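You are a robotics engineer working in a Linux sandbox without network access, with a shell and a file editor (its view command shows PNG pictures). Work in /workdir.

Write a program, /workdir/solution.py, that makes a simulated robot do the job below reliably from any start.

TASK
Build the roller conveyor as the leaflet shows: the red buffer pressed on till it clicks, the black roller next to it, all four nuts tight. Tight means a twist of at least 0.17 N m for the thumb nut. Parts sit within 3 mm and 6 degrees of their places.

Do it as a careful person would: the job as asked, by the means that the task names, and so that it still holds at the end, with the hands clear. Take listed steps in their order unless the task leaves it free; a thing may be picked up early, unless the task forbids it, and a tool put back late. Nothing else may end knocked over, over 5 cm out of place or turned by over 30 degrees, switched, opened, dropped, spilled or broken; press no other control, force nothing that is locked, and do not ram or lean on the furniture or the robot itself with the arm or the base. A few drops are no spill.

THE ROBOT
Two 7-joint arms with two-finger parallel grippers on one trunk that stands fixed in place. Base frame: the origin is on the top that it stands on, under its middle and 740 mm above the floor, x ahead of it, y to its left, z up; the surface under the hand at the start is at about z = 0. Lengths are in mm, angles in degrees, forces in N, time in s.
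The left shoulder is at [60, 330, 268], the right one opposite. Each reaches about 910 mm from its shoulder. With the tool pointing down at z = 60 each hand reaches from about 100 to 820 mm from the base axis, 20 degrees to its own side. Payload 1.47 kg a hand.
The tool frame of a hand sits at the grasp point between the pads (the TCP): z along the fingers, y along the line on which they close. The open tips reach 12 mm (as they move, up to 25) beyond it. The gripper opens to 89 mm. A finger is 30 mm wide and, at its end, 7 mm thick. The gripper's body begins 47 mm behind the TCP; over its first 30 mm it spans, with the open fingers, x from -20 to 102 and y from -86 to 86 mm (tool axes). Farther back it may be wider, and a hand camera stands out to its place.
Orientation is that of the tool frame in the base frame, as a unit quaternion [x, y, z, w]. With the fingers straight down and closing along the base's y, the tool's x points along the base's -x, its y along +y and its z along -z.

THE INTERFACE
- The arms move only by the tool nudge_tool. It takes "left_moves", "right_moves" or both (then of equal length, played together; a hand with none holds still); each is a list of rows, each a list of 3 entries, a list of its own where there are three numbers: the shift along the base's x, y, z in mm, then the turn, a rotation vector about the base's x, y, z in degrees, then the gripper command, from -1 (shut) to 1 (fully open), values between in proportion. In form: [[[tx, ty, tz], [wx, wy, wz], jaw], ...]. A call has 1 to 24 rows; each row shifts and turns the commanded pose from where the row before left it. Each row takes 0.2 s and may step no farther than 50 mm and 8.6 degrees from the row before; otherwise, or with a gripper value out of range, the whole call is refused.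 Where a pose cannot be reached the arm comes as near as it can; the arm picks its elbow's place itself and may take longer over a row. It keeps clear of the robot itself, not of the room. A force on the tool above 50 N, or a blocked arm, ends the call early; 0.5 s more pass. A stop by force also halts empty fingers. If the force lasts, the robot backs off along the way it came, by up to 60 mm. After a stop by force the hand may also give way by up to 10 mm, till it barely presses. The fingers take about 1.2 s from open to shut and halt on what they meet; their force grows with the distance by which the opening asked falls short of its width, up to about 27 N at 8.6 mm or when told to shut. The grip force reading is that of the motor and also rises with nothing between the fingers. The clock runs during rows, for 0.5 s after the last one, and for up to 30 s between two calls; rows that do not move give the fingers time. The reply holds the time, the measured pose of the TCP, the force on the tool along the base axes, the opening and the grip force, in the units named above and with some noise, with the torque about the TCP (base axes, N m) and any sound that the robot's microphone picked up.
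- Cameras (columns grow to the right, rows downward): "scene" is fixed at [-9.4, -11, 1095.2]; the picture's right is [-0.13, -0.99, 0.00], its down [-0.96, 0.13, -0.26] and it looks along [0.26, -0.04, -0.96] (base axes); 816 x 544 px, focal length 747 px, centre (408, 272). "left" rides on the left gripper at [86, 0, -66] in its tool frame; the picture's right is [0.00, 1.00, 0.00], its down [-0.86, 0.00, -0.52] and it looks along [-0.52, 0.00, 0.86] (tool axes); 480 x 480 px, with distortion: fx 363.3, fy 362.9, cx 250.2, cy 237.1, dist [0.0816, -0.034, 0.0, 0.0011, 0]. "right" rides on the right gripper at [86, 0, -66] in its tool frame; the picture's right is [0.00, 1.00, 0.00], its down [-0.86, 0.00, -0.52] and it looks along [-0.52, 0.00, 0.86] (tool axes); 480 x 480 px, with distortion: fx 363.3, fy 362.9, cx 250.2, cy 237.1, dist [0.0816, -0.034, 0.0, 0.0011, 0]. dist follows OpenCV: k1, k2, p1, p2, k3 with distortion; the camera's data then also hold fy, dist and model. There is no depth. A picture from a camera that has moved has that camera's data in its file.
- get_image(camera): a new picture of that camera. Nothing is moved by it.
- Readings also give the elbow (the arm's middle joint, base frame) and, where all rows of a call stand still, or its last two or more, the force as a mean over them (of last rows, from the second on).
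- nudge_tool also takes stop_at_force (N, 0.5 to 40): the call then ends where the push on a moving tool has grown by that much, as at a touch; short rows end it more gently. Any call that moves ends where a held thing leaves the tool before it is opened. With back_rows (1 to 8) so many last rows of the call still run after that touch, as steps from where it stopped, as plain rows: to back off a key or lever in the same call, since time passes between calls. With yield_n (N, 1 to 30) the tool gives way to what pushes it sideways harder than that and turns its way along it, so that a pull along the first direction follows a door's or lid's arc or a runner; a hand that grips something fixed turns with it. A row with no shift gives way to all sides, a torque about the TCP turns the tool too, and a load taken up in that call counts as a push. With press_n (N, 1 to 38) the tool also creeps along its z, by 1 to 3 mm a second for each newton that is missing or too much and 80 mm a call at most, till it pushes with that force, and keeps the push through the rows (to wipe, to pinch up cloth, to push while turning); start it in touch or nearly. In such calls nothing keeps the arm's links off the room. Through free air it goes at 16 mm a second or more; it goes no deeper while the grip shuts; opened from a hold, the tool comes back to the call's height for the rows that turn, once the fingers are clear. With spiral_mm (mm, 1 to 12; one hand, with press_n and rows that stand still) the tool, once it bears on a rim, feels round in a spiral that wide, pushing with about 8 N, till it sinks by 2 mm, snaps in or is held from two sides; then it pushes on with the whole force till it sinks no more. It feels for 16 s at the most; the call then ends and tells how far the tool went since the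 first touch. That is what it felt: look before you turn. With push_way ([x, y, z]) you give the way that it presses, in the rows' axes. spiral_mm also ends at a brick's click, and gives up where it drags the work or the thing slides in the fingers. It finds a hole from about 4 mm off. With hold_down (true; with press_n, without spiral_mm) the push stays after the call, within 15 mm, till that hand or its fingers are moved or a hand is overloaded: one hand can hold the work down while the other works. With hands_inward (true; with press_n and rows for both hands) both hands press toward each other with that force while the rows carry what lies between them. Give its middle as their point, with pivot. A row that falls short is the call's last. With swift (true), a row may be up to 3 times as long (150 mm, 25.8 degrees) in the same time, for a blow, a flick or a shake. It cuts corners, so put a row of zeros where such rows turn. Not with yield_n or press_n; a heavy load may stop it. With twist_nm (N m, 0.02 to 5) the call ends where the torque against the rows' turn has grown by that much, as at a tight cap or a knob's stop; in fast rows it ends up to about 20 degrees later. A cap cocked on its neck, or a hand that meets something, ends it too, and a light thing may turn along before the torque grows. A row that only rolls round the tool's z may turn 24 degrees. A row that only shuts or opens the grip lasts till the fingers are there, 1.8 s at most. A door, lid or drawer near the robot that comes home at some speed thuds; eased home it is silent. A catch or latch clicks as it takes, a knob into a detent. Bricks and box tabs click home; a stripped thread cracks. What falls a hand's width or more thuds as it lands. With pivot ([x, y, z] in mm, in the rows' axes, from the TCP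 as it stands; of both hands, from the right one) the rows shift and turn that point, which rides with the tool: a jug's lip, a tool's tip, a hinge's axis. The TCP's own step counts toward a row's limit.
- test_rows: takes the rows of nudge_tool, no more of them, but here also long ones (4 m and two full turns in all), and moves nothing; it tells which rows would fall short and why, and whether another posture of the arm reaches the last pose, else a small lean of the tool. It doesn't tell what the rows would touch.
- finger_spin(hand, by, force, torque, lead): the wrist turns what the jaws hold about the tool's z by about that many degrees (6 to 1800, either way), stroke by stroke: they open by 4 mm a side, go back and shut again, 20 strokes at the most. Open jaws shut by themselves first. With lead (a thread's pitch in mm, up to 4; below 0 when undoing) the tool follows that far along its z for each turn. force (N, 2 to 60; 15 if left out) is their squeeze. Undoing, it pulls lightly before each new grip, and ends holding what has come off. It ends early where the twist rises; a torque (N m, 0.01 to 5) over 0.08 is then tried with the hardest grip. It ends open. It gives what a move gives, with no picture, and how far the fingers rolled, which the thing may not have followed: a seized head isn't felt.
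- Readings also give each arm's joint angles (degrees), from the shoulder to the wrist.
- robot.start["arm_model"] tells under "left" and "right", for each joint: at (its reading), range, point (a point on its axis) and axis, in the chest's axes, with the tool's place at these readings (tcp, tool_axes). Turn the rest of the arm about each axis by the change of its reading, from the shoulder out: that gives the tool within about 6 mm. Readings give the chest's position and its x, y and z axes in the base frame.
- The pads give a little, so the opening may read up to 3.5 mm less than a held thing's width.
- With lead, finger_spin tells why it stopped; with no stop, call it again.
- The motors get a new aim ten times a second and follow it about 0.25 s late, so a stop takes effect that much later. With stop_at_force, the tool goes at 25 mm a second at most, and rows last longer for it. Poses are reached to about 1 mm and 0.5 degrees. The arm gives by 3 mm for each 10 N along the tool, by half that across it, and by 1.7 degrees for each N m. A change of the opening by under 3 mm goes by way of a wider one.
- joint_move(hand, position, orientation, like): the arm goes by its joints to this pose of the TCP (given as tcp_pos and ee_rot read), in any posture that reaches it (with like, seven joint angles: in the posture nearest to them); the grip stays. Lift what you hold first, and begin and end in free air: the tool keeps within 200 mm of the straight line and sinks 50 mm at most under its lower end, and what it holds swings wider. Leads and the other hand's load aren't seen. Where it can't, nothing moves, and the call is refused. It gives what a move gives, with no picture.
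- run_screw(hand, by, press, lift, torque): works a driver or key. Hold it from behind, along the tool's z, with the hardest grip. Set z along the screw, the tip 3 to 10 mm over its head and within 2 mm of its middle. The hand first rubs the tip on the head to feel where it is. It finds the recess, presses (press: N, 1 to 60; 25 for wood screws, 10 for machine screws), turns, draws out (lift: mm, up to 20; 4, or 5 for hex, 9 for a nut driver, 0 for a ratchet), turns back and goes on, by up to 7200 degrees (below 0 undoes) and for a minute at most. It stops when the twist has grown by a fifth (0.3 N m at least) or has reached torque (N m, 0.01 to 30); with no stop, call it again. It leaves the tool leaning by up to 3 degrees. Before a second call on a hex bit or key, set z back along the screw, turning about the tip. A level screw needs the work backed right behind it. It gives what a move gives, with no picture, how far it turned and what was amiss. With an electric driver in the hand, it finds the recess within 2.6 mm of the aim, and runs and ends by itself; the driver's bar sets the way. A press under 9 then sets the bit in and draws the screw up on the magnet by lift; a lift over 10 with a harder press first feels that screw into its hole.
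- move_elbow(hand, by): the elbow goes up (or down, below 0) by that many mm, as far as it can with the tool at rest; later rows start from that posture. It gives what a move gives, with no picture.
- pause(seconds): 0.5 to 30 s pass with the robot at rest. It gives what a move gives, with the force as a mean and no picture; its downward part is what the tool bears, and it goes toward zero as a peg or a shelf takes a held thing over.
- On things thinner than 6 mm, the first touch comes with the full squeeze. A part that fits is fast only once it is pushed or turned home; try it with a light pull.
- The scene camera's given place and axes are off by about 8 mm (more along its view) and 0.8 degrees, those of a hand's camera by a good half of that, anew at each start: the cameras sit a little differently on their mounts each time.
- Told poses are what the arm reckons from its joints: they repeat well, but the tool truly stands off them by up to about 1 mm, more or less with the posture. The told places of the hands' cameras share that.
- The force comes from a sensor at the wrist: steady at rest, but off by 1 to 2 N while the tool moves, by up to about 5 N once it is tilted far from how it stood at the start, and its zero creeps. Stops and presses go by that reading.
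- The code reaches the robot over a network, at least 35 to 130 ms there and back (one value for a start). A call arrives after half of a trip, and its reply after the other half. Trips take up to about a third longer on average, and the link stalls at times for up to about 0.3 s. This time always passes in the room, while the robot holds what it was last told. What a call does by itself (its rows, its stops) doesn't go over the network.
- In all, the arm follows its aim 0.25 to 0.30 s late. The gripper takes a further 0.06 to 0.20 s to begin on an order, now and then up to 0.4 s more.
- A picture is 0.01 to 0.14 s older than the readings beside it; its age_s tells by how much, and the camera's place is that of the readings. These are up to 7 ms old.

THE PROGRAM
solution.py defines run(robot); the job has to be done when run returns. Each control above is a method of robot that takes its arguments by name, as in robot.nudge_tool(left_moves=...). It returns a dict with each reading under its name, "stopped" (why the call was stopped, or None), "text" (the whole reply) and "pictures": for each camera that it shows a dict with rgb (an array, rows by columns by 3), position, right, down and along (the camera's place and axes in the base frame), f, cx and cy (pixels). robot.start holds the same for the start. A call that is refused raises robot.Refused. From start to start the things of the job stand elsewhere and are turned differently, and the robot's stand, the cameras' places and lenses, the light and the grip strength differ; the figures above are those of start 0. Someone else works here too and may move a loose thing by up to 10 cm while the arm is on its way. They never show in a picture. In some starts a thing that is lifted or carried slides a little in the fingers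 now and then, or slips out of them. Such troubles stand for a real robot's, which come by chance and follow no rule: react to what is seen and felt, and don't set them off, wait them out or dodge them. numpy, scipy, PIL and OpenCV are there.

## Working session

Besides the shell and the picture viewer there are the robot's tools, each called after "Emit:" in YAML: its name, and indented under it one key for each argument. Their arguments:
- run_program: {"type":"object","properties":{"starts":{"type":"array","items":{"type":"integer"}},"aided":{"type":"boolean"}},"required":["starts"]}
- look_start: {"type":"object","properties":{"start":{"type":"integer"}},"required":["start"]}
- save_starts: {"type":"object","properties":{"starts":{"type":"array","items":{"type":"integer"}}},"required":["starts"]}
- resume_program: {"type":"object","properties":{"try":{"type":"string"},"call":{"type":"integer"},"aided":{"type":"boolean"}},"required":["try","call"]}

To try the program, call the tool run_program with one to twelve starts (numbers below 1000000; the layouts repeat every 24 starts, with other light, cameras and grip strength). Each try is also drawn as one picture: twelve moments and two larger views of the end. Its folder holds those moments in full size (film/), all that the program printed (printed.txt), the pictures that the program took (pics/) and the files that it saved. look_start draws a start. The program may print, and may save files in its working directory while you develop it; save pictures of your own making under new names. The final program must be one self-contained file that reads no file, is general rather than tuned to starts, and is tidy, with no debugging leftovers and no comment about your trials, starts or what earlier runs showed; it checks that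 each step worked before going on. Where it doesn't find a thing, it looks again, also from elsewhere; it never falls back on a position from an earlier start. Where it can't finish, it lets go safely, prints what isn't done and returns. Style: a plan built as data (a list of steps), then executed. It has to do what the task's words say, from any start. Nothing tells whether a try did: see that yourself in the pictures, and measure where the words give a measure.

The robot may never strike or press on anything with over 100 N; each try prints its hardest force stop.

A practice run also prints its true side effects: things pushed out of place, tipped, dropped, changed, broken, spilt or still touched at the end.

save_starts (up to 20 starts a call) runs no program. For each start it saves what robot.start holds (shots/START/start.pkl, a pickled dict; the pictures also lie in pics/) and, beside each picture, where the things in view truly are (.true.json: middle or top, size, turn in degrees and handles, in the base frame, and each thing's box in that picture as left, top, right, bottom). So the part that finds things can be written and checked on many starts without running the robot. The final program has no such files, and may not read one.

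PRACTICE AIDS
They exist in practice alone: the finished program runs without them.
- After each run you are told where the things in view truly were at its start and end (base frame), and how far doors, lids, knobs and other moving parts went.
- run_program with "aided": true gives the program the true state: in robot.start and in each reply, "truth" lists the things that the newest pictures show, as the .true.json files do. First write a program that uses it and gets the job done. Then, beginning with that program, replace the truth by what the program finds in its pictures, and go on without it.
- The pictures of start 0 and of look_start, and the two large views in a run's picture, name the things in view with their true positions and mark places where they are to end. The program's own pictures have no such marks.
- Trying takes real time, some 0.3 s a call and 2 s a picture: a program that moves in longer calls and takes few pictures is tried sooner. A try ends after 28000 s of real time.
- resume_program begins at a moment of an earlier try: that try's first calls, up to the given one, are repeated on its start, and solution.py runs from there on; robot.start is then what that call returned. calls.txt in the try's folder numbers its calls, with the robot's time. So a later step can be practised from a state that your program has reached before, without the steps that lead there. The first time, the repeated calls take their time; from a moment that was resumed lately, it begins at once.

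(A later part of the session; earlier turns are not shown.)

```bash
cd /workdir && cat src/a_geometry.py src/b_vision.py
```

```text
"""Builds the roller conveyor that the leaflet shows, with two arms and their hand cameras.

Lengths are in mm, angles in degrees and forces in N. Poses are 4 x 4 matrices.
"""
import math
import re
from dataclasses import dataclass
from itertools import islice, product
from typing import Callable, NamedTuple

import cv2
import numpy as np
from scipy import ndimage
from scipy.spatial import KDTree
from scipy.spatial.transform import Rotation


# ---------------------------------------------------------------------------------------------
# Poses
# ---------------------------------------------------------------------------------------------

def frame(position=(0, 0, 0), turn=(0, 0, 0)):
    """The pose with this position and this rotation vector."""
    pose = np.eye(4)
    pose[:3, :3] = cv2.Rodrigues(np.radians(np.asarray(turn, float)))[0]
    pose[:3, 3] = position
    return pose


def level(x, y, z, yaw=0.0):
    return frame((x, y, z), (0, 0, yaw))


def shifted(pose, shift):
    return frame(shift) @ pose


def nudged(pose, shift, turn):
    """A pose shifted, and turned about its own origin, both in base axes."""
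    return frame(pose[:3, 3] + shift, turn) @ shifted(pose, -pose[:3, 3])


def raised(pose, height):
    return shifted(pose, (0, 0, height))


def at_height(pose, height):
    return raised(pose, height - pose[2, 3])


def inverse(pose):
    return np.linalg.inv(pose)


def apply(pose, points):
    return np.asarray(points, float) @ pose[:3, :3].T + pose[:3, 3]


def turn_between(start, end):
    """The rotation vector, in base axes, that turns one pose into the other."""
    return Rotation.from_matrix(end[:3, :3] @ start[:3, :3].T).as_rotvec(degrees=True)


def yaw_of(pose):
    """The heading of a pose's x axis, read from its y axis so that a lean doesn't matter."""
    return math.degrees(math.atan2(-pose[0, 1], pose[1, 1]))


def wrapped(angle, period=360.0):
    return (angle + period / 2) % period - period / 2


def distance(a, b):
    """The distance between two poses as seen from above."""
    return float(np.linalg.norm(a[:2, 3] - b[:2, 3]))


def unit(vectors):
    vectors = np.asarray(vectors, float)
    return vectors / np.maximum(np.linalg.norm(vectors, axis=-1, keepdims=True), 1e-9)


def tool_pose(position, yaw, lean=0.0):
    """The tool pointing down. At yaw 0 its camera looks ahead; a lean lifts the camera's side."""
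    return frame(position, (0, 0, yaw)) @ frame(turn=(0, 180 + lean, 0))


# ---------------------------------------------------------------------------------------------
# The gripper
# ---------------------------------------------------------------------------------------------

FULL_OPENING = 89.0
TIP_REACH = 24.5
CAMERA_TILT = 31.15
CAMERA_ON_TOOL = frame((86.4, 0, -66), (0, 0, 90)) @ frame(turn=(-CAMERA_TILT, 0, 0))
# A finger with its links, as slabs: half width, thickness, and from where to where behind the tip.
FINGER = ((15, 7, 0, 6.5), (15, 14.5, 6.5, 40), (17, 21, 40, 47), (19, 27, 47, 52), (19, 34, 52, 57),
          (19, 41, 57, 60), (19, 47, 60, 63), (19, 53, 63, 100))
PALM_AND_WRIST = (((-24, -46, -200), (30, 46, -46)), ((-42, -50, -300), (42, 50, -77)),
                  ((0, -20, -100), (102, 20, -47)))


def overhead(x, y, height, yaw):
    """The tool's pose at which its camera looks straight down from a point."""
    tool = tool_pose((0, 0, 0), yaw, CAMERA_TILT)
    return shifted(tool, (x, y, height) - (tool @ CAMERA_ON_TOOL)[:3, 3])


def tip_reach(opening):
    """How far the finger tips, which swing on links, reach beyond the TCP."""
    return TIP_REACH - 55 + math.sqrt(55 ** 2 - (opening / 2 - 9) ** 2)


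def finger_boxes(opening):
    """Boxes (lowest corner, highest corner) in the tool frame that enclose both fingers."""
    inner, tip = opening / 2, tip_reach(opening)
    boxes = []
    for half_width, thickness, start, end in FINGER:
        boxes.append(((-half_width, inner, tip - end), (half_width, inner + thickness, tip - start)))
        boxes.append(((-half_width, -inner - thickness, tip - end), (half_width, -inner, tip - start)))
    return np.array(boxes, float)


def hand_boxes(opening):
    return np.vstack([finger_boxes(opening), PALM_AND_WRIST])


def clearance(tool, opening, obstacles):
    """The least distance from the hand, on its way down to a pose, to the table and to obstacle points."""
    boxes = hand_boxes(opening)
    corners = np.array([[box[i][0], box[j][1], box[k][2]] for box in boxes for i, j, k in np.ndindex(2, 2, 2)])
    least = apply(tool, corners)[:, 2].min()
    near = obstacles[np.linalg.norm(obstacles[:, :2] - tool[:2, 3], axis=1) < 230]
    points = apply(inverse(tool), near)
    for low, high in boxes:
        outside = np.maximum(np.maximum(low - points, points - high), 0)
        outside[:, 2] *= points[:, 2] > high[2]
        least = min(least, np.linalg.norm(outside, axis=1).min(initial=99))
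    return float(least)


# ---------------------------------------------------------------------------------------------
# Pictures
# ---------------------------------------------------------------------------------------------

def sample(image, pixels):
    pixels = np.asarray(pixels, np.float32)
    rows = pixels.reshape(len(pixels), -1, 2)
    values = cv2.remap(image, rows[..., 0], rows[..., 1], cv2.INTER_CUBIC, borderMode=cv2.BORDER_REPLICATE)
    return values.reshape(pixels.shape[:-1] + image.shape[2:])


def balanced(rgb):
    """The picture scaled so that its grey areas, mostly the table top, read 1 in each channel."""
    rgb = np.asarray(rgb, np.float32)
    pixels = cv2.blur(rgb, (5, 5))[::4, ::4].reshape(-1, 3)
    grey = pixels[(np.ptp(pixels, axis=1) < 0.25 * pixels.max(1)) & (pixels.max(1) > 45)]
    return rgb / np.median(grey if len(grey) > 200 else pixels + 1, axis=0)


def hsv(rgb):
    return cv2.cvtColor(np.maximum(rgb, 0).reshape(-1, 1, 3), cv2.COLOR_RGB2HSV).reshape(rgb.shape)


class View:
    """A hand camera's picture, with the tool's pose and the camera's place on the tool."""

    def __init__(self, picture, tcp, opening, mount):
        self.rgb = balanced(picture["rgb"])
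        self.opening = opening
        self.focal = np.array([picture["f"], picture.get("fy", picture["f"])])
        self.centre = np.array([picture["cx"], picture["cy"]])
        self.distortion = np.array(picture.get("dist", np.zeros(5)), float)
        axes = Rotation.from_matrix(np.array([picture[k] for k in ("right", "down", "along")]).T)
        self.tool = frame(tcp)
        self.tool[:3, :3] = axes.as_matrix() @ CAMERA_ON_TOOL[:3, :3].T
        self.remount(mount)

    def remount(self, mount):
        self.camera = self.tool @ mount
        self.eye = self.camera[:3, 3]

    def project(self, points):
        local = (np.asarray(points, float) - self.eye) @ self.camera[:3, :3]
        depth = np.maximum(local[..., 2], 1e-3)
        x, y = local[..., 0] / depth, local[..., 1] / depth
        k1, k2, p1, p2, k3 = self.distortion
        r2 = np.minimum(x * x + y * y, 1.5)
        x, y = np.clip(x, -9, 9), np.clip(y, -9, 9)
        radial = 1 + r2 * (k1 + r2 * (k2 + r2 * k3))
        return np.stack([x * radial + 2 * p1 * x * y + p2 * (r2 + 2 * x * x),
                         y * radial + p1 * (r2 + 2 * y * y) + 2 * p2 * x * y], -1) * self.focal + self.centre

    def shows(self, points):
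        """Which points lie inside the picture and not behind a finger."""
        pixels = self.project(points)
        visible = ((pixels > 3) & (pixels < np.array(self.rgb.shape[1::-1]) - 4)).all(-1)
        to_tool = inverse(self.tool)
        eye = apply(to_tool, self.eye)
        rays = apply(to_tool, points) - eye + 1e-9
        for low, high in finger_boxes(self.opening):
            a, b = (low - eye) / rays, (high - eye) / rays
            enter, leave = np.minimum(a, b).max(-1), np.maximum(a, b).min(-1)
            visible &= (enter > leave) | (enter > 1) | (leave < 0)
        return visible


WORK_AREA = ((40.0, -640.0), (600.0, 640.0))


class TopView:
    """What a view shows of a level plane over the work area: rows go along x, columns along y."""

    def __init__(self, view, height, step):
        (x0, y0), (x1, y1) = WORK_AREA
        reach = 1.7 * (view.eye[2] - height)
        self.step = step
        self.corner = np.maximum([x0, y0], view.eye[:2] - reach)
        end = np.maximum(np.minimum([x1, y1], view.eye[:2] + reach), self.corner + 20 * step)
        x, y = np.meshgrid(*(np.arange(a, b, step) for a, b in zip(self.corner, end)), indexing="ij")
        points = np.stack([x, y, np.full_like(x, height)], -1)
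        pixels_a_step = step * view.focal[0] / (view.eye[2] - height)
        self.rgb = sample(cv2.GaussianBlur(view.rgb, (0, 0), max(0.4 * pixels_a_step, 0.6)), view.project(points))
        self.shown = cv2.resize(view.shows(points[::3, ::3]).astype(np.float32), x.shape[::-1])

    def edge_directions(self):
        """For each cell, the cosine and sine of twice the direction of its edge, faded where that is faint."""
        dx, dy = (cv2.Sobel(self.rgb, -1, i, 1 - i, scale=1 / 8) for i in (0, 1))
        xx, yy, xy = ((a * b).mean(2) for a, b in ((dx, dx), (dy, dy), (dx, dy)))
        weight = cv2.erode(self.shown, np.ones((3, 3))) / (xx + yy + 0.03 ** 2)
        return (xx - yy) * weight, 2 * xy * weight

    def stamp(self, points, values):
        """A kernel that holds values at points, which are given relative to its middle."""
        half = math.ceil(np.abs(points[:, :2]).max() / self.step)
        kernel = np.zeros((2 * half + 1, 2 * half + 1), np.float32)
        np.add.at(kernel, tuple(np.round(points[:, :2] / self.step).astype(int).T + half), values)
        return kernel

    def gather(self, image, points, values=1.0):
        """For each cell, the weighted mean of an image at points round it."""
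        return cv2.filter2D(image, -1, self.stamp(points, values / len(points)), borderType=cv2.BORDER_CONSTANT)

    def peaks(self, response, least, apart):
        """The cells where a response has a local peak, the highest first."""
        highest = ndimage.maximum_filter(response, int(2 * apart / self.step) | 1)
        cells = np.argwhere((response >= highest) & (response > least))
        return sorted(map(tuple, cells), key=lambda cell: -response[cell])


# ---------------------------------------------------------------------------------------------
# Fitting an outline to a picture
# ---------------------------------------------------------------------------------------------

# How the colour inside an edge differs from the one outside it, as weights of red, green and blue.
LIGHTER, DARKER = (0.33, 0.33, 0.33), (-0.33, -0.33, -0.33)
BLUER, REDDER, YELLOWER, BROWNER = (-0.7, 0, 0.7), (0.5, -0.8, 0), (0.35, 0.35, -0.7), (0.6, 0, -0.6)
DIFFERENT = (0, 0, 0)
LEAST_CONTRAST = 0.025


class Edges(NamedTuple):
    """Points on the outline of a thing, in its own frame."""
    points: np.ndarray
    along: np.ndarray
    outward: np.ndarray
    contrast: np.ndarray


def joined(pieces):
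    return Edges(*(np.vstack(column) for column in zip(*pieces)))


def moved(pose, edges):
    turn = pose[:3, :3].T
    return Edges(apply(pose, edges.points), edges.along @ turn, edges.outward @ turn, edges.contrast)


def line(start, end, outward, contrast, spacing=2.0, margin=1.5):
    start, end = np.asarray(start, float), np.asarray(end, float)
    length = np.linalg.norm(end - start)
    steps = np.linspace(margin, length - margin, max(2, round((length - 2 * margin) / spacing) + 1))
    along = unit(end - start)
    return Edges(start + steps[:, None] * along,
                 *(np.tile(np.asarray(v, float), (len(steps), 1)) for v in (along, outward, contrast)))


def arc(centre, radius, contrast, middle=0.0, span=360.0, spacing=1.2):
    """Part of a circle round the z axis, which spans so many degrees about a heading."""
    count = max(4, round(math.radians(span) * radius / spacing))
    angles = np.radians(middle + span * ((np.arange(count) + 0.5) / count - 0.5))
    outward = np.stack([np.cos(angles), np.sin(angles), 0 * angles], 1)
    return Edges(np.asarray(centre) + radius * outward, np.cross((0, 0, 1), outward), outward,
                 np.tile(np.asarray(contrast, float), (count, 1)))


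class Matches(NamedTuple):
    """Outline points, each with the nearest fitting edge in a view."""
    view: View
    points: np.ndarray
    pixels: np.ndarray
    normals: np.ndarray
    lengthwise: np.ndarray
    found: np.ndarray


def misses_of(matches, pose):
    """By how many pixels the outline points of a thing at a pose miss their edges."""
    return np.concatenate([
        np.where(m.found, ((m.view.project(apply(pose, m.points)) - m.pixels) * m.normals).sum(1), 99.0)
        for m in matches])


def match_edges(view, pose, outline, reach):
    """Searches across the outline, so many pixels either way, for the strongest edge."""
    own = outline(apply(inverse(pose), view.eye))
    own = Edges(*(column[view.shows(apply(pose, own.points))] for column in own))
    if len(own.points) < 12:
        return None
    edges = moved(pose, own)
    pixels = view.project(edges.points)
    along = unit(view.project(edges.points + 0.1 * edges.along) - pixels)
    normals = along[:, ::-1] * (1, -1)
    outward = view.project(edges.points + 0.1 * edges.outward) - pixels
    normals *= np.where((normals * outward).sum(1) < 0, -1, 1)[:, None]

    steps = np.arange(-reach - 2, reach + 2.1, 0.5)
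    across = pixels[:, None] + normals[:, None] * steps[:, None]
    profile = sum(sample(view.rgb, across + side * along[:, None]) for side in (-1.2, 0, 1.2)) / 3
    slope = -2 * ndimage.gaussian_filter1d(profile, 1.6, axis=1, order=1, mode="nearest")
    strength = np.where(edges.contrast.any(1)[:, None], (slope * edges.contrast[:, None]).sum(2),
                        np.linalg.norm(slope, axis=2) * 0.5)
    peak = (strength[:, 3:-3] >= strength[:, 2:-4]) & (strength[:, 3:-3] >= strength[:, 4:-2])
    preferred = strength[:, 3:-3] * peak / (1 + (steps[3:-3] / reach) ** 2)
    best = preferred.argmax(1) + 3
    before, at, after = (strength[np.arange(len(best)), best + k] for k in (-1, 0, 1))
    found = (preferred.max(1) > 0) & (at > LEAST_CONTRAST)
    offset = steps[best] + 0.25 * (before - after) / np.minimum(before - 2 * at + after, -1e-9)
    pixels = pixels + normals * np.where(found, offset, 0)[:, None]
    return Matches(view, own.points, pixels, normals, np.abs(own.along[:, 0]) > 0.7, found)


def solve(misses, values, spread, noise):
    """Robust least squares. Each value is drawn to zero as befits its spread; a spread of 0 fixes it."""
    values, spread = np.array(values, float), np.asarray(spread, float)
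    free = np.flatnonzero(spread)
    for _ in range(3):
        now = misses(values)
        slopes = np.stack([(misses(values + 1e-3 * np.eye(len(values))[i]) - now) / 1e-3 for i in free], 1)
        weights = 1 / (noise ** 2 + now ** 2) / (1 + (now / (3 * noise)) ** 2)
        pull = spread[free] ** -2.0
        values[free] -= np.linalg.solve(slopes.T @ (slopes * weights[:, None]) + np.diag(pull),
                                        slopes.T @ (weights * now) + pull * values[free])
    return values


def fit(views, guess, outline, spread, reaches, axes):
    """Shifts and turns a guess, along and about some axes, till its outline lies on the views' edges.

    Gives the pose and the share of points on an edge: of the lengthwise or of the others, whichever is less.
    """
    def posed(change):
        return nudged(guess, axes[:3, :3] @ change[:3], axes[:3, :3] @ change[3:])

    change = np.zeros(6)
    for reach in reaches:
        matches = list(filter(None, (match_edges(view, posed(change), outline, reach) for view in views)))
        if not matches:
            return guess, 0.0
        change = solve(lambda c: misses_of(matches, posed(c)), change, spread, max(reach / 4, 0.4))
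    close = np.abs(misses_of(matches, posed(change))) < 1.2
    lengthwise = np.concatenate([found.lengthwise for found in matches])
    return posed(change), min(close[group].sum() / (group.sum() + 2) for group in (lengthwise, ~lengthwise))
```

```bash
cd /workdir && cat src/c_shapes.py
```

```text
# ---------------------------------------------------------------------------------------------
# Shapes. An outline is a function of where the eye is in the thing's own frame.
# ---------------------------------------------------------------------------------------------

class Surface(NamedTuple):
    points: np.ndarray
    normals: np.ndarray


def together(*surfaces):
    return Surface(*(np.vstack(column) for column in zip(*surfaces)))


def box_surface(low, high):
    grids = [np.linspace(a, b, math.ceil((b - a) / 4) + 1) for a, b in zip(low, high)]
    faces = []
    for axis, end in np.ndindex(3, 2):
        face = [grid[[-end]] if i == axis else grid for i, grid in enumerate(grids)]
        points = np.stack(np.meshgrid(*face), -1).reshape(-1, 3)
        faces.append(Surface(points, np.tile(np.eye(3)[axis] * (2 * end - 1), (len(points), 1))))
    return together(*faces)


def polygon(corners, height, contrast, spacing=2.0):
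    """The sides of a level polygon whose corners run anticlockwise."""
    corners = [np.array([*corner, height], float) for corner in corners]
    return [line(a, b, np.cross(unit(b - a), (0, 0, 1)), contrast, spacing)
            for a, b in zip(corners, corners[1:] + corners[:1])]


def rectangle(x0, x1, y0, y1, height, contrast, spacing=2.0):
    return polygon(((x0, y0), (x1, y0), (x1, y1), (x0, y1)), height, contrast, spacing)


def silhouette(low, high, contrast, eye, spacing=3.0):
    """The edges of a box that lie between a face towards the eye and one turned away."""
    axes, bounds, sides = np.eye(3), np.array([low, high], float), []
    for axis, i, j in np.ndindex(3, 2, 2):
        a, b = (axis + 1) % 3, (axis + 2) % 3
        corner = bounds[i, a] * axes[a] + bounds[j, b] * axes[b]
        normals = (2 * i - 1) * axes[a], (2 * j - 1) * axes[b]
        if (normals[0] @ (eye - corner) > 0) != (normals[1] @ (eye - corner) > 0):
            sides.append(line(*(corner + np.outer(bounds[:, axis], axes[axis])), sum(normals), contrast, spacing))
    return sides


class Turned:
    """A turned part, given by its rings (height, radius) along its axis, and the holes in its ends."""

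    def __init__(self, rings, contrast, holes=(0, 0), axis=np.eye(4)):
        self.rings, self.contrast, self.holes, self.axis = np.array(rings, float), contrast, holes, axis
        self.profile = np.vstack([(rings[0][0], 0), rings, (rings[-1][0], 0)])
        self.slopes = unit(np.diff(self.profile, axis=0) * (1, -1))

    def normals(self, face, outward):
        return outward * self.slopes[face, 0] + (0, 0, self.slopes[face, 1])

    def outline(self, eye):
        eye = apply(inverse(self.axis), eye)
        pieces = [self.rim(index, eye) for index in range(len(self.rings))]
        pieces += [side for face in range(1, len(self.rings)) for side in self.flanks(face, eye)]
        for hole, (height, _), sign in zip(self.holes, self.rings[[0, -1]], (-1, 1)):
            if hole and sign * (eye[2] - height) > 0.3 * np.linalg.norm(eye):
                pieces.append(arc((0, 0, height), hole, DARKER))
        edges = joined(pieces)
        rays = edges.points[:, None] + unit(eye - edges.points)[:, None] * np.geomspace(0.5, 60, 14)[:, None]
        radius = np.interp(rays[..., 2], *self.rings.T, left=0, right=0)
        hidden = (np.linalg.norm(rays[..., :2], axis=2) < radius - 0.15).any(1)
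        return moved(self.axis, Edges(*(column[~hidden] for column in edges)))

    def rim(self, index, eye):
        """What shows of a ring: it is a silhouette where one face next to it is in view, a crease where both are."""
        circle = arc((0, 0, self.rings[index, 0]), self.rings[index, 1], self.contrast)
        normals = [self.normals(face, circle.outward) for face in (index, index + 1)]
        below, above = ((normal * (eye - circle.points)).sum(1) > 0 for normal in normals)
        convex = np.linalg.det(self.slopes[index:index + 2]) > 0
        contrast = np.where((below & above)[:, None], DIFFERENT, circle.contrast)
        edges = Edges(circle.points, circle.along, unit(sum(normals)), contrast)
        return Edges(*(column[(below | above) & convex] for column in edges))

    def flanks(self, face, eye):
        (z0, r0), (z1, r1) = self.profile[face:face + 2]
        sideways, upward = self.slopes[face]
        reach = sideways * math.hypot(eye[0], eye[1])
        offset = sideways * r0 - upward * (eye[2] - z0)
        if z1 - z0 < 4 or abs(offset) >= 0.95 * reach:
            return []
        angles = math.atan2(eye[1], eye[0]) + np.array([-1, 1]) * math.acos(offset / reach)
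        outwards = np.stack([np.cos(angles), np.sin(angles), 0 * angles], 1)
        return [line(r0 * out + (0, 0, z0), r1 * out + (0, 0, z1), out, self.contrast) for out in outwards]

    def surface(self):
        bands = []
        for face, (start, end) in enumerate(zip(self.profile, self.profile[1:])):
            for height, radius in np.linspace(start, end, math.ceil(math.dist(start, end) / 4) + 1):
                circle = arc((0, 0, height), max(radius, 0.1), DIFFERENT, spacing=4)
                bands.append(Surface(circle.points, self.normals(face, circle.outward)))
        points, normals = together(*bands)
        return Surface(apply(self.axis, points), normals @ self.axis[:3, :3].T)


def hue_within(least, most, saturation):
    def coloured(hsv):
        return (wrapped(hsv[..., 0] - least - 180) + 180 < most - least) & (hsv[..., 1] > saturation)
    return coloured


def grey_within(least, most):
    def coloured(hsv):
        return (hsv[..., 1] * hsv[..., 2] < 0.12 + 0.25 * hsv[..., 2]) & (least < hsv[..., 2]) & (hsv[..., 2] < most)
    return coloured


# ---------------------------------------------------------------------------------------------
# The kit
# ---------------------------------------------------------------------------------------------

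PLATE_TOP = 8.0
STUDS = ((-118.0, 46.0), (118.0, 46.0), (-118.0, -46.0), (118.0, -46.0))
STUD_TOP = 86.0
POST, POST_SHOULDER, POST_TOP = (122.0, 0.0), 50.0, 62.0
NOTCHES = (-90.0, -54.0, -18.0, 18.0, 54.0, 90.0)
NOTCH_PROFILE = ((5.2, 11), (3.4, 9), (3.4, 2.2), (-3.4, 2.2), (-3.4, 9), (-5.2, 11))
BAR_HOLES = (118.0, -118.0)
BOARD_TOP, BOARD_HALF, PEG_PITCH = 9.0, 73.7, 52.0
PEGS = tuple((PEG_PITCH * i, PEG_PITCH * j) for i in (-1, 0, 1) for j in (-1, 0, 1))
CRADLE_FLOOR, CRADLE_AXLES, CRADLE_TOP, CRADLE_HALF, CRADLE_SIDES = 5.0, 18.0, 22.0, 124.0, (-46.0, 46.0)
CRADLE_SLOTS = (-105.0, -63.0, -21.0, 21.0, 63.0, 105.0)
LEAFLET_HALF, LEAFLET_SLOPE = 210.0, 0.55
ALONG_X = frame(turn=(0, 90, 0))


def plate_outline(eye):
    arrow = ((-40, -4.8), (16, -4.8), (16, -13.8), (40, 0), (16, 13.8), (16, 4.8), (-40, 4.8))
    sides = silhouette((-139.8, -61.8, 1.2), (139.8, 61.8, PLATE_TOP - 1.3), BLUER, eye, 5)
    return joined(polygon(arrow, PLATE_TOP + 0.1, (0.6, 0.3, 0)) + sides)


def notched(half_length, notches, half_notch):
    ends = [-half_length] + [notch + side for notch in notches for side in (-half_notch, half_notch)] + [half_length]
    return list(zip(ends[::2], ends[1::2]))


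def bar_holes(half_height, eye):
    shown = abs(eye[2]) > 0.3 * np.linalg.norm(eye)
    return [arc((x, 0, half_height * np.sign(eye[2])), 3.5, DARKER, spacing=0.8) for x in BAR_HOLES if shown]


def rail_outline(eye):
    """The face that is most in view: a side with the notches in it, the plain underside, or the top."""
    if abs(eye[1]) > abs(eye[2]):
        notches = [(x + dx, z) for x in NOTCHES[::-1] for dx, z in NOTCH_PROFILE]
        profile = polygon([(-130, -11), (130, -11), (130, 11), *notches, (-130, 11)], 0, LIGHTER, 3)
        return moved(frame((0, 8 * np.sign(eye[1]), 0), (90, 0, 0)), joined(profile))
    lands = notched(130.0, NOTCHES if eye[2] > 0 else (), NOTCH_PROFILE[0][0])
    sides = [side for x0, x1 in lands for side in rectangle(x0, x1, -8, 8, 11 * np.sign(eye[2]), LIGHTER, 3)]
    return joined(bar_holes(11, eye) + sides)


def guide_outline(eye):
    return joined(bar_holes(7, eye) + silhouette((-130, -8, -7), (130, 8, 7), YELLOWER, eye))


def cradle_outline(eye):
    lands = [side for x0, x1 in notched(CRADLE_HALF, CRADLE_SLOTS, 6) for y in CRADLE_SIDES
             for side in rectangle(x0, x1, y - 6, y + 6, CRADLE_TOP, DIFFERENT, 4)]
    floor = silhouette((-CRADLE_HALF, -36, 0), (CRADLE_HALF, 36, CRADLE_FLOOR), BROWNER, eye, 1.2)
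    return joined(lands + [side for side in floor if side.along[0, 1]])


def board_outline(eye):
    return joined(silhouette((-BOARD_HALF, -BOARD_HALF, 0), (BOARD_HALF, BOARD_HALF, BOARD_TOP), BROWNER, eye))


def leaflet_outline(eye):
    foot = line((-LEAFLET_HALF, 0, 1), (LEAFLET_HALF, 0, 1), (0, -1, 0), LIGHTER, 8)
    return joined([foot] + [line((x, 0, 0), (x, 50 * LEAFLET_SLOPE, 50), (np.sign(x), 0, 0), LIGHTER)
                            for x in (-LEAFLET_HALF, LEAFLET_HALF)])


def leaflet_surface():
    x, z = (grid.ravel() for grid in np.meshgrid(np.linspace(-LEAFLET_HALF, LEAFLET_HALF, 83), np.arange(0, 150, 3)))
    return Surface(np.stack([x, z * LEAFLET_SLOPE, z], 1), np.tile(unit((0, -1, LEAFLET_SLOPE)), (len(x), 1)))


def pin(x, y, bottom, top, radius):
    return Turned(((bottom, radius), (top, radius)), DIFFERENT, axis=frame((x, y, 0))).surface()


class Rest(NamedTuple):
    """A way for a thing to lie about, and the span of the turns from there on that make it look different."""
    pose: np.ndarray
    span: float


def rests(axis, *heights_and_spans):
    """Rests that follow from the upright one by quarter turns about an axis."""
    return tuple(Rest(frame((0, 0, height), 90 * quarter * np.array(axis)), span)
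                 for quarter, (height, span) in enumerate(heights_and_spans))


def upright(height, span):
    return (Rest(frame((0, 0, height)), span),)


@dataclass(frozen=True, eq=False)
class Kind:
    """What a kind of thing looks like, and how it lies about."""
    name: str
    outline: Callable
    surface: Surface
    coloured: Callable
    rests: tuple
    slack: float = 0.0  # how far along its length a fit has to be tried anew

    @classmethod
    def turned(cls, name, shape, *more):
        return cls(name, shape.outline, shape.surface(), *more)


ROLLED, TIPPED = (1, 0, 0), (0, 1, 0)
WOOD = hue_within(15, 36, 0.3)
ROLLER_SHAPE = Turned(((-53, 2.8), (-36.4, 2.8), (-36.4, 8), (-34.4, 9.9), (34.4, 9.9), (36.4, 8), (36.4, 2.8),
                       (53, 2.8)), DIFFERENT, axis=ALONG_X)

PLATE = Kind("base plate", plate_outline,
             together(box_surface((-140, -62, 0), (140, 62, PLATE_TOP)), pin(*POST, PLATE_TOP, POST_TOP, 7),
                      *(pin(*stud, PLATE_TOP, STUD_TOP, 3) for stud in STUDS)),
             hue_within(200, 240, 0.3), upright(0, 360))
BOARD = Kind("peg board", board_outline,
             box_surface((-BOARD_HALF, -BOARD_HALF, 0), (BOARD_HALF, BOARD_HALF, BOARD_TOP)), WOOD, upright(0, 90))
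CRADLE = Kind("roller cradle", cradle_outline,
              together(box_surface((-CRADLE_HALF, -52, 0), (CRADLE_HALF, 52, CRADLE_FLOOR)),
                       *(box_surface((-CRADLE_HALF, y - 6, 0), (CRADLE_HALF, y + 6, CRADLE_TOP))
                         for y in CRADLE_SIDES)), WOOD, upright(0, 180))
LEAFLET = Kind("leaflet", leaflet_outline, leaflet_surface(), grey_within(1.1, 9),
               (Rest(level(0, 0, 0, -110), 40),), 30)
SLEEVE = Kind.turned("leg sleeve", Turned(((-14.5, 8.8), (15, 8.8)), DARKER, (3.5, 3.5)), grey_within(0, 1.0),
                     rests(TIPPED, (15, 0), (9, 180)))
NUT = Kind.turned("thumb nut", Turned(((-8, 8.1), (-3.4, 8.1), (-3.4, 11.5), (7.8, 11.5)), YELLOWER, (4, 4)),
                  hue_within(35, 60, 0.55), rests(TIPPED, (8, 0), (11.7, 360), (8, 0)))
BUFFER = Kind.turned("red buffer", Turned(((-16, 10.9), (12.5, 10.9), (15.7, 8)), REDDER, (4.4, 0)),
                     hue_within(-15, 14, 0.5), rests(TIPPED, (16, 0), (11, 360), (16, 0)))
RAIL = Kind("side rail", rail_outline, box_surface((-130, -8, -11), (130, 8, 11)), grey_within(0.6, 9),
            rests(ROLLED, (11, 180), (8, 360), (11, 180)))
GUIDE = Kind("guide bar", guide_outline, box_surface((-130, -8, -7), (130, 8, 7)), hue_within(36, 60, 0.55),
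             rests(ROLLED, (7, 180), (8, 180)))
ROLLER = Kind.turned("steel roller", ROLLER_SHAPE, grey_within(0.7, 9), upright(9.7, 180), 2.5)
BRAKE = Kind.turned("black roller", ROLLER_SHAPE, grey_within(0, 0.7), upright(9.7, 180), 2.5)
BARS = (RAIL, GUIDE)

# How many of each loose thing there are, the large ones first.
KIT = {BOARD: 1, CRADLE: 1, RAIL: 2, GUIDE: 2, ROLLER: 5, BRAKE: 1, BUFFER: 1, NUT: 4, SLEEVE: 4}
# The places in the two holders, each with the parts that it may hold and their poses there.
POCKETS = {BOARD: [{kind: frame((*peg, BOARD_TOP)) @ kind.rests[0].pose for kind in (SLEEVE, NUT, BUFFER)}
                   for peg in PEGS],
           CRADLE: [{kind: level(x, 0, CRADLE_AXLES, 90) for kind in (ROLLER, BRAKE)} for x in CRADLE_SLOTS]}
# Level floors that a stray part may lie on: half their length, half their width, and their height.
FLOORS = {PLATE: (140, 62, PLATE_TOP), BOARD: (BOARD_HALF, BOARD_HALF, BOARD_TOP),
          CRADLE: (CRADLE_HALF, 40, CRADLE_FLOOR)}
DECK = 55.0  # about how high a part lies that has fallen on the rails or rollers
```

```bash
cd /workdir && cat src/d_finding.py src/e_arm.py
```

```text
# ---------------------------------------------------------------------------------------------
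# Finding things
# ---------------------------------------------------------------------------------------------

# How far a fit may shift and turn a thing that lies on a known level, and one that doesn't.
ON_A_LEVEL, ANYHOW = (8, 8, 0, 0, 0, 5), (8, 8, 8, 10, 10, 5)


class Sighting(NamedTuple):
    """A pose, with the shares of the outline that fits, of the surface that has its colour and that is in view."""
    pose: np.ndarray
    quality: float
    colour: float
    shown: float

    @property
    def likeness(self):
        return self.quality * self.colour

    @property
    def score(self):
        return self.likeness * self.shown


def judged(views, kind, pose, quality=1.0):
    points, normals = apply(pose, kind.surface.points), kind.surface.normals @ pose[:3, :3].T
    facing = np.array([(normals * unit(view.eye - points)).sum(1) for view in views])
    shown = np.array([view.shows(points) for view in views]) & (facing > 0.2)
    if not shown.any():
        return Sighting(pose, 0.0, 0.0, 0.0)
    coloured = np.array([kind.coloured(hsv(sample(view.rgb, view.project(points)))) for view in views])
    return Sighting(pose, quality, np.average(coloured, weights=facing * shown), shown.sum() / (facing > 0.2).sum())


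def refit(views, kind, guesses, spread=ON_A_LEVEL, reaches=(10, 5, 3, 2), axes=np.eye(4)):
    """The best sighting of a thing that lies near one of some guesses."""
    sightings = (judged(views, kind, *fit(views, guess, kind.outline, spread, reaches, axes)) for guess in guesses)
    return max(sightings, key=lambda sighting: sighting.likeness)


def lengthwise(pose, reach):
    """Guesses along a thing's length, where a fit is easily caught by the wrong edge."""
    count = min(math.ceil(reach / 2.5), 3)
    return [pose @ frame((shift, 0, 0)) for shift in np.linspace(-reach, reach, 2 * count + 1)]


def likely_spots(view, kind, rest, floor):
    """Where on a level floor a view has edges that run as the thing's do, with its colour between them."""
    edges = moved(rest.pose, kind.outline(apply(inverse(rest.pose), (0.0, 0.0, 5000.0))))
    height = np.median(edges.points[:, 2])
    body = apply(rest.pose, kind.surface.points[kind.surface.normals @ rest.pose[2, :3] > 0.4])
    body = body[np.abs(body[:, 2] - height) < 25]
    size = np.linalg.norm(edges.points[:, :2], axis=1).max()
    top = TopView(view, floor + height, np.clip(size / 25, 1.2, 3.5))
    directions = [cv2.GaussianBlur(image, (0, 0), 0.7) for image in top.edge_directions()]
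    colour = kind.coloured(hsv(top.rgb)) * top.shown
    best, best_yaw = np.zeros_like(colour), np.zeros_like(colour)
    for yaw in np.linspace(0, rest.span, math.ceil(math.radians(rest.span) * size / top.step / 2) + 1):
        turn = level(0, 0, 0, yaw)
        points, along = apply(turn, edges.points), unit(apply(turn, edges.along)[:, :2])
        agreement = (top.gather(directions[0], points, along[:, 1] ** 2 - along[:, 0] ** 2)
                     + top.gather(directions[1], points, -2 * along[:, 0] * along[:, 1]))
        response = agreement * top.gather(colour, apply(turn, body))
        best_yaw[response > best] = yaw
        best = np.maximum(best, response)
    return [level(*(top.corner + top.step * np.array(cell)), floor, best_yaw[cell])
            for cell in top.peaks(best, 0.05, 9)]


@dataclass(eq=False)
class Thing:
    kind: Kind
    pose: np.ndarray

    @property
    def points(self):
        return apply(self.pose, self.kind.surface.points)

    @property
    def quarters(self):
        """By how many quarter turns it lies over: the number of its rest."""
        return int(np.argmax([rest.pose[2, :3] @ self.pose[2, :3] for rest in self.kind.rests]))

    def alike(self):
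        """The poses in which it looks the same."""
        rest = self.kind.rests[self.quarters]
        return [self.pose @ inverse(rest.pose) @ level(0, 0, 0, turn) @ rest.pose
                for turn in np.arange(0, 360, rest.span or 15)]

    def hidden(self, view, others):
        """Whether it would lie in other things, or behind them as seen in a view."""
        points = self.points
        points = points[points[:, 2] > points[:, 2].min() + 5][::len(points) // 120 + 1]
        rays = points[:, None] + unit(view.eye - points)[:, None] * np.arange(0, 200, 4)[:, None]
        return np.isfinite(others.query(rays, distance_upper_bound=3.5)[0]).any(1).mean() > 0.4


class Bench:
    """What is known of the table: the fixed things, among them the parts already built in, and the loose ones."""

    def __init__(self):
        self.fixed, self.loose = [], []
        self.lost = []  # parts that have fallen, or weren't where they seemed to be

    def all_of(self, kind):
        return [thing for thing in self.fixed + self.loose if thing.kind is kind]

    def lying_about(self, kind):
        return [thing for thing in self.loose if thing.kind is kind]

    def missing(self, kind):
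        return KIT.get(kind, 1) - len(self.all_of(kind))

    def obstacles(self, *without):
        return np.vstack([np.zeros((0, 3))] + [t.points for t in self.fixed + self.loose if t not in without])

    def floor_under(self, pose):
        """The plate or the holder that lies under a pose, if any."""
        for kind, (half_length, half_width, _) in FLOORS.items():
            for thing in self.all_of(kind):
                x, y, _ = apply(inverse(thing.pose), pose[:3, 3])
                if abs(x) < half_length and abs(y) < half_width:
                    return thing
        return None

    def contents(self, holder):
        return [thing for thing in self.loose if thing is not holder and self.floor_under(thing.pose) is holder]

    def spots(self, view, kind, rest, height):
        """The likely spots for a thing, the best first: at the height of the deck, or else on any floor."""
        others = KDTree(self.obstacles())
        for spot in likely_spots(view, kind, rest, height):
            floor = self.floor_under(spot)
            if height and not (floor and floor.kind is PLATE):
                continue
            if floor and not height:
                ray = view.eye - spot[:3, 3]
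                spot = shifted(spot, ray / ray[2] * FLOORS[floor.kind][2])
            if not Thing(kind, spot @ rest.pose).hidden(view, others):
                yield spot

    def sightings(self, views, kind, rests, heights):
        """What each view by itself shows of a kind of thing, the best first."""
        found = [(refit([view], kind, lengthwise(spot @ rest.pose, kind.slack)), view)
                 for view in views for rest in rests for height in heights
                 for spot in islice(self.spots(view, kind, rest, height), 6)]
        return sorted(found, key=lambda pair: -pair[0].score)

    def seek(self, views, kind):
        """Notes as many upright things of a kind as are missing, and what lies in their pockets."""
        for sighting, view in self.sightings(views, kind, kind.rests[:1], (0,)) if self.missing(kind) else ():
            thing = Thing(kind, sighting.pose)
            if self.missing(kind) and sighting.score > 0.15 and not thing.hidden(view, KDTree(self.obstacles())):
                (self.loose if kind in KIT else self.fixed).append(thing)
        for holder in self.all_of(kind):
            for pocket in POCKETS.get(kind, ()):
                self.look_into(views, {part: holder.pose @ pose for part, pose in pocket.items()})

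    def look_into(self, views, pocket):
        """Notes which part lies in a pocket, by its colour."""
        seen = [(judged([view], kind, pose), kind) for view in views for kind, pose in pocket.items()]
        sighting, kind = max(seen, key=lambda pair: pair[0].score)
        settled = any(math.dist(thing.pose[:3, 3], sighting.pose[:3, 3]) < 9
                      for thing in self.loose + self.lost if thing.kind in pocket)
        if sighting.score > 0.45 and self.missing(kind) and not settled:
            self.loose.append(Thing(kind, sighting.pose))

    def traces(self, views, kind):
        """Where a stray part may be, the likeliest place first."""
        return [sighting.pose for sighting, _ in self.sightings(views, kind, kind.rests, (0, DECK))
                if sighting.score > 0.12]

    def identify(self, views, kind, trace):
        """Notes a stray part if close views show it near a trace, however it lies."""
        options = []
        for view, rest, height in product(views, kind.rests, (0, DECK)):
            near = (spot for spot in self.spots(view, kind, rest, height) if distance(spot, trace) < 50)
            for spot, turn in product(islice(near, 2), range(0, int(rest.span) or 1, 180)):
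                guesses = lengthwise(spot @ level(0, 0, 0, turn) @ rest.pose, kind.slack)
                for spread in (ANYHOW,) if height else (ON_A_LEVEL, ANYHOW):
                    sighting = refit(views, kind, guesses, spread)
                    options.append((sighting.likeness * 0.85 ** ((spread is ANYHOW) + (rest is not kind.rests[0])),
                                    Thing(kind, sighting.pose)))
        others = KDTree(self.obstacles())
        for likeness, thing in sorted(options, key=lambda option: -option[0]):
            if likeness > 0.2 and not all(thing.hidden(view, others) for view in views):
                self.loose.append(thing)
                return


# ---------------------------------------------------------------------------------------------
# An arm
# ---------------------------------------------------------------------------------------------

TRAVEL_HEIGHT = 150.0
LEAST_RADIUS = 178.0  # nearer than this to its own foot, an arm can't reach down to the table
HEADING_SPAN = 135.0  # how far the wrist turns either way from its middle heading


class Trouble(Exception):
    """A step did not go as it should."""


class Arm:
    """One arm with its gripper and camera. It keeps track of the pose that it was last told."""

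    def __init__(self, robot, side):
        self.robot, self.side = robot, side
        self.outward = 1 if side == "left" else -1
        self.foot = level(60, 330 * self.outward, 0)
        self.middle_heading = 150.0 * self.outward
        self.parking = tool_pose((250, 560 * self.outward, 280), self.middle_heading)
        self.mount, self.plate, self.sounds = CAMERA_ON_TOOL, None, []
        self.read(robot.start)
        self.aim, self.gap = self.pose, FULL_OPENING

    def read(self, reply):
        self.pose = frame(reply[f"{self.side}_tcp_pos"])
        self.pose[:3, :3] = Rotation.from_quat(reply[f"{self.side}_ee_rot"]).as_matrix()
        self.opening = reply[f"{self.side}_opening"]
        self.force = np.array(reply[f"{self.side}_contact_force"])
        self.stopped = "out of reach" if "out of reach" in reply["text"] else reply.get("stopped")
        self.sounds += re.findall(r"snap|click|pop|crack", str(reply.get("heard", "")))

    def heading(self, pose):
        """A tool pose's yaw, counted so that the wrist can turn straight from one to another."""
        return self.middle_heading + wrapped(yaw_of(pose) - self.middle_heading)

    def row(self, shift=(0, 0, 0), turn=(0, 0, 0)):
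        return [[float(v) for v in shift], [float(v) for v in turn], 2 * self.gap / FULL_OPENING - 1]

    def rows_between(self, start, end, step, turn_step):
        yaws = self.heading(start), self.heading(end)
        tilts = [frame(turn=(0, 0, -yaw)) @ shifted(pose, -pose[:3, 3]) for yaw, pose in zip(yaws, (start, end))]
        shift, turn, tilt = end[:3, 3] - start[:3, 3], yaws[1] - yaws[0], turn_between(*tilts)
        count = math.ceil(max(np.linalg.norm(shift) / step, (abs(turn) + np.linalg.norm(tilt)) / turn_step, 1))
        poses = [level(*(start[:3, 3] + part * shift), yaws[0] + part * turn) @ frame(turn=part * tilt) @ tilts[0]
                 for part in np.linspace(0, 1, count + 1)]
        return [self.row(shift / count, turn_between(a, b)) for a, b in zip(poses, poses[1:])]

    def rows(self, poses, step, turn_step=8.4):
        return [row for a, b in zip([self.aim, *poses], poses) for row in self.rows_between(a, b, step, turn_step)]

    def play(self, rows, **options):
        """Plays rows and tells whether they ran to their end."""
        for first in range(0, len(rows), 24):
            self.read(self.robot.nudge_tool(**{f"{self.side}_moves": rows[first:first + 24]}, **options))
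            if self.stopped:
                self.aim = self.pose
                return False
        return True

    def attempt(self, *poses, step=45.0, rest=0, **options):
        """Moves through poses, rests for so many rows, and tells whether nothing stopped it."""
        rows = self.rows(poses, step) + [self.row()] * rest
        self.aim = poses[-1]
        if not self.play(rows, **options):
            return False
        drift = self.pose[:3, 3] - self.aim[:3, 3]
        self.aim = nudged(self.aim, 0.3 * drift, 0.3 * turn_between(self.aim, self.pose))
        return True

    def move(self, *poses, **options):
        if not self.attempt(*poses, **options):
            raise Trouble(f"the {self.side} arm was stopped ({self.stopped})")

    def way_to(self, goal):
        """The poses that lead up, over everything on the table, and down to a goal."""
        up, over = (at_height(pose, max(pose[2, 3], TRAVEL_HEIGHT)) for pose in (self.aim, goal))
        return [pose for pose, end in ((up, self.aim), (over, goal)) if pose[2, 3] > end[2, 3] + 1] + [goal]

    def travel(self, goal, step=45.0):
        self.move(*self.way_to(goal), step=step, rest=3)

    def may_reach(self, pose):
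        return (distance(pose, self.foot) >= LEAST_RADIUS
                and abs(self.heading(pose) - self.middle_heading) <= HEADING_SPAN)

    def reaches(self, goal, *onward):
        rows = self.rows(self.way_to(goal) + list(onward), 1000, 60)
        return "fall short" not in self.robot.test_rows(**{f"{self.side}_moves": rows})["text"]

    def grip(self, gap):
        self.gap = gap
        self.play([self.row()])

    def settle(self, goal, shift=0.35, turn=0.15):
        """Comes closer to a pose than one move does. The joints stick, so each try takes a run-up."""
        for _ in range(5):
            self.move(nudged(goal, (0, 0, 4), (0, 0, 1.5)), goal, rest=2)
            if distance(goal, self.pose) < shift and abs(turn_between(self.pose, goal)[2]) < turn:
                return

    def look(self):
        picture = self.robot.get_image(camera=self.side)["pictures"][self.side]
        return View(picture, self.pose[:3, 3], self.opening, self.mount)

    def look_from(self, pose):
        self.travel(pose)
        return self.look()

    def park(self):
        if distance(self.aim, self.parking) > 20:
            self.travel(self.parking)


def calibrated(views, plate):
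    """The camera's place on the tool and the plate's pose that explain several views of the plate."""
    def applied(values):
        for view in views:
            view.remount(CAMERA_ON_TOOL @ frame(values[:3], values[3:6]))
        return plate @ level(*values[6:8], 0, values[8])

    def misses(values):
        return misses_of(matches, applied(values))

    values = np.zeros(9)
    for reach in (20, 12, 8, 4, 3, 2):
        pose = applied(values)
        matches = [match_edges(view, pose, PLATE.outline, reach) for view in views]
        if None in matches:
            raise Trouble("the base plate is out of sight")
        values = solve(misses, values, (5, 5, 5, 0.6, 0.6, 0.6, 20, 20, 10), max(reach / 4, 0.4))
    if np.mean(np.abs(misses(values)) < 1.5) < 0.8:
        raise Trouble("the views of the base plate don't agree")
    return CAMERA_ON_TOOL @ frame(values[:3], values[3:6]), applied(values)
```

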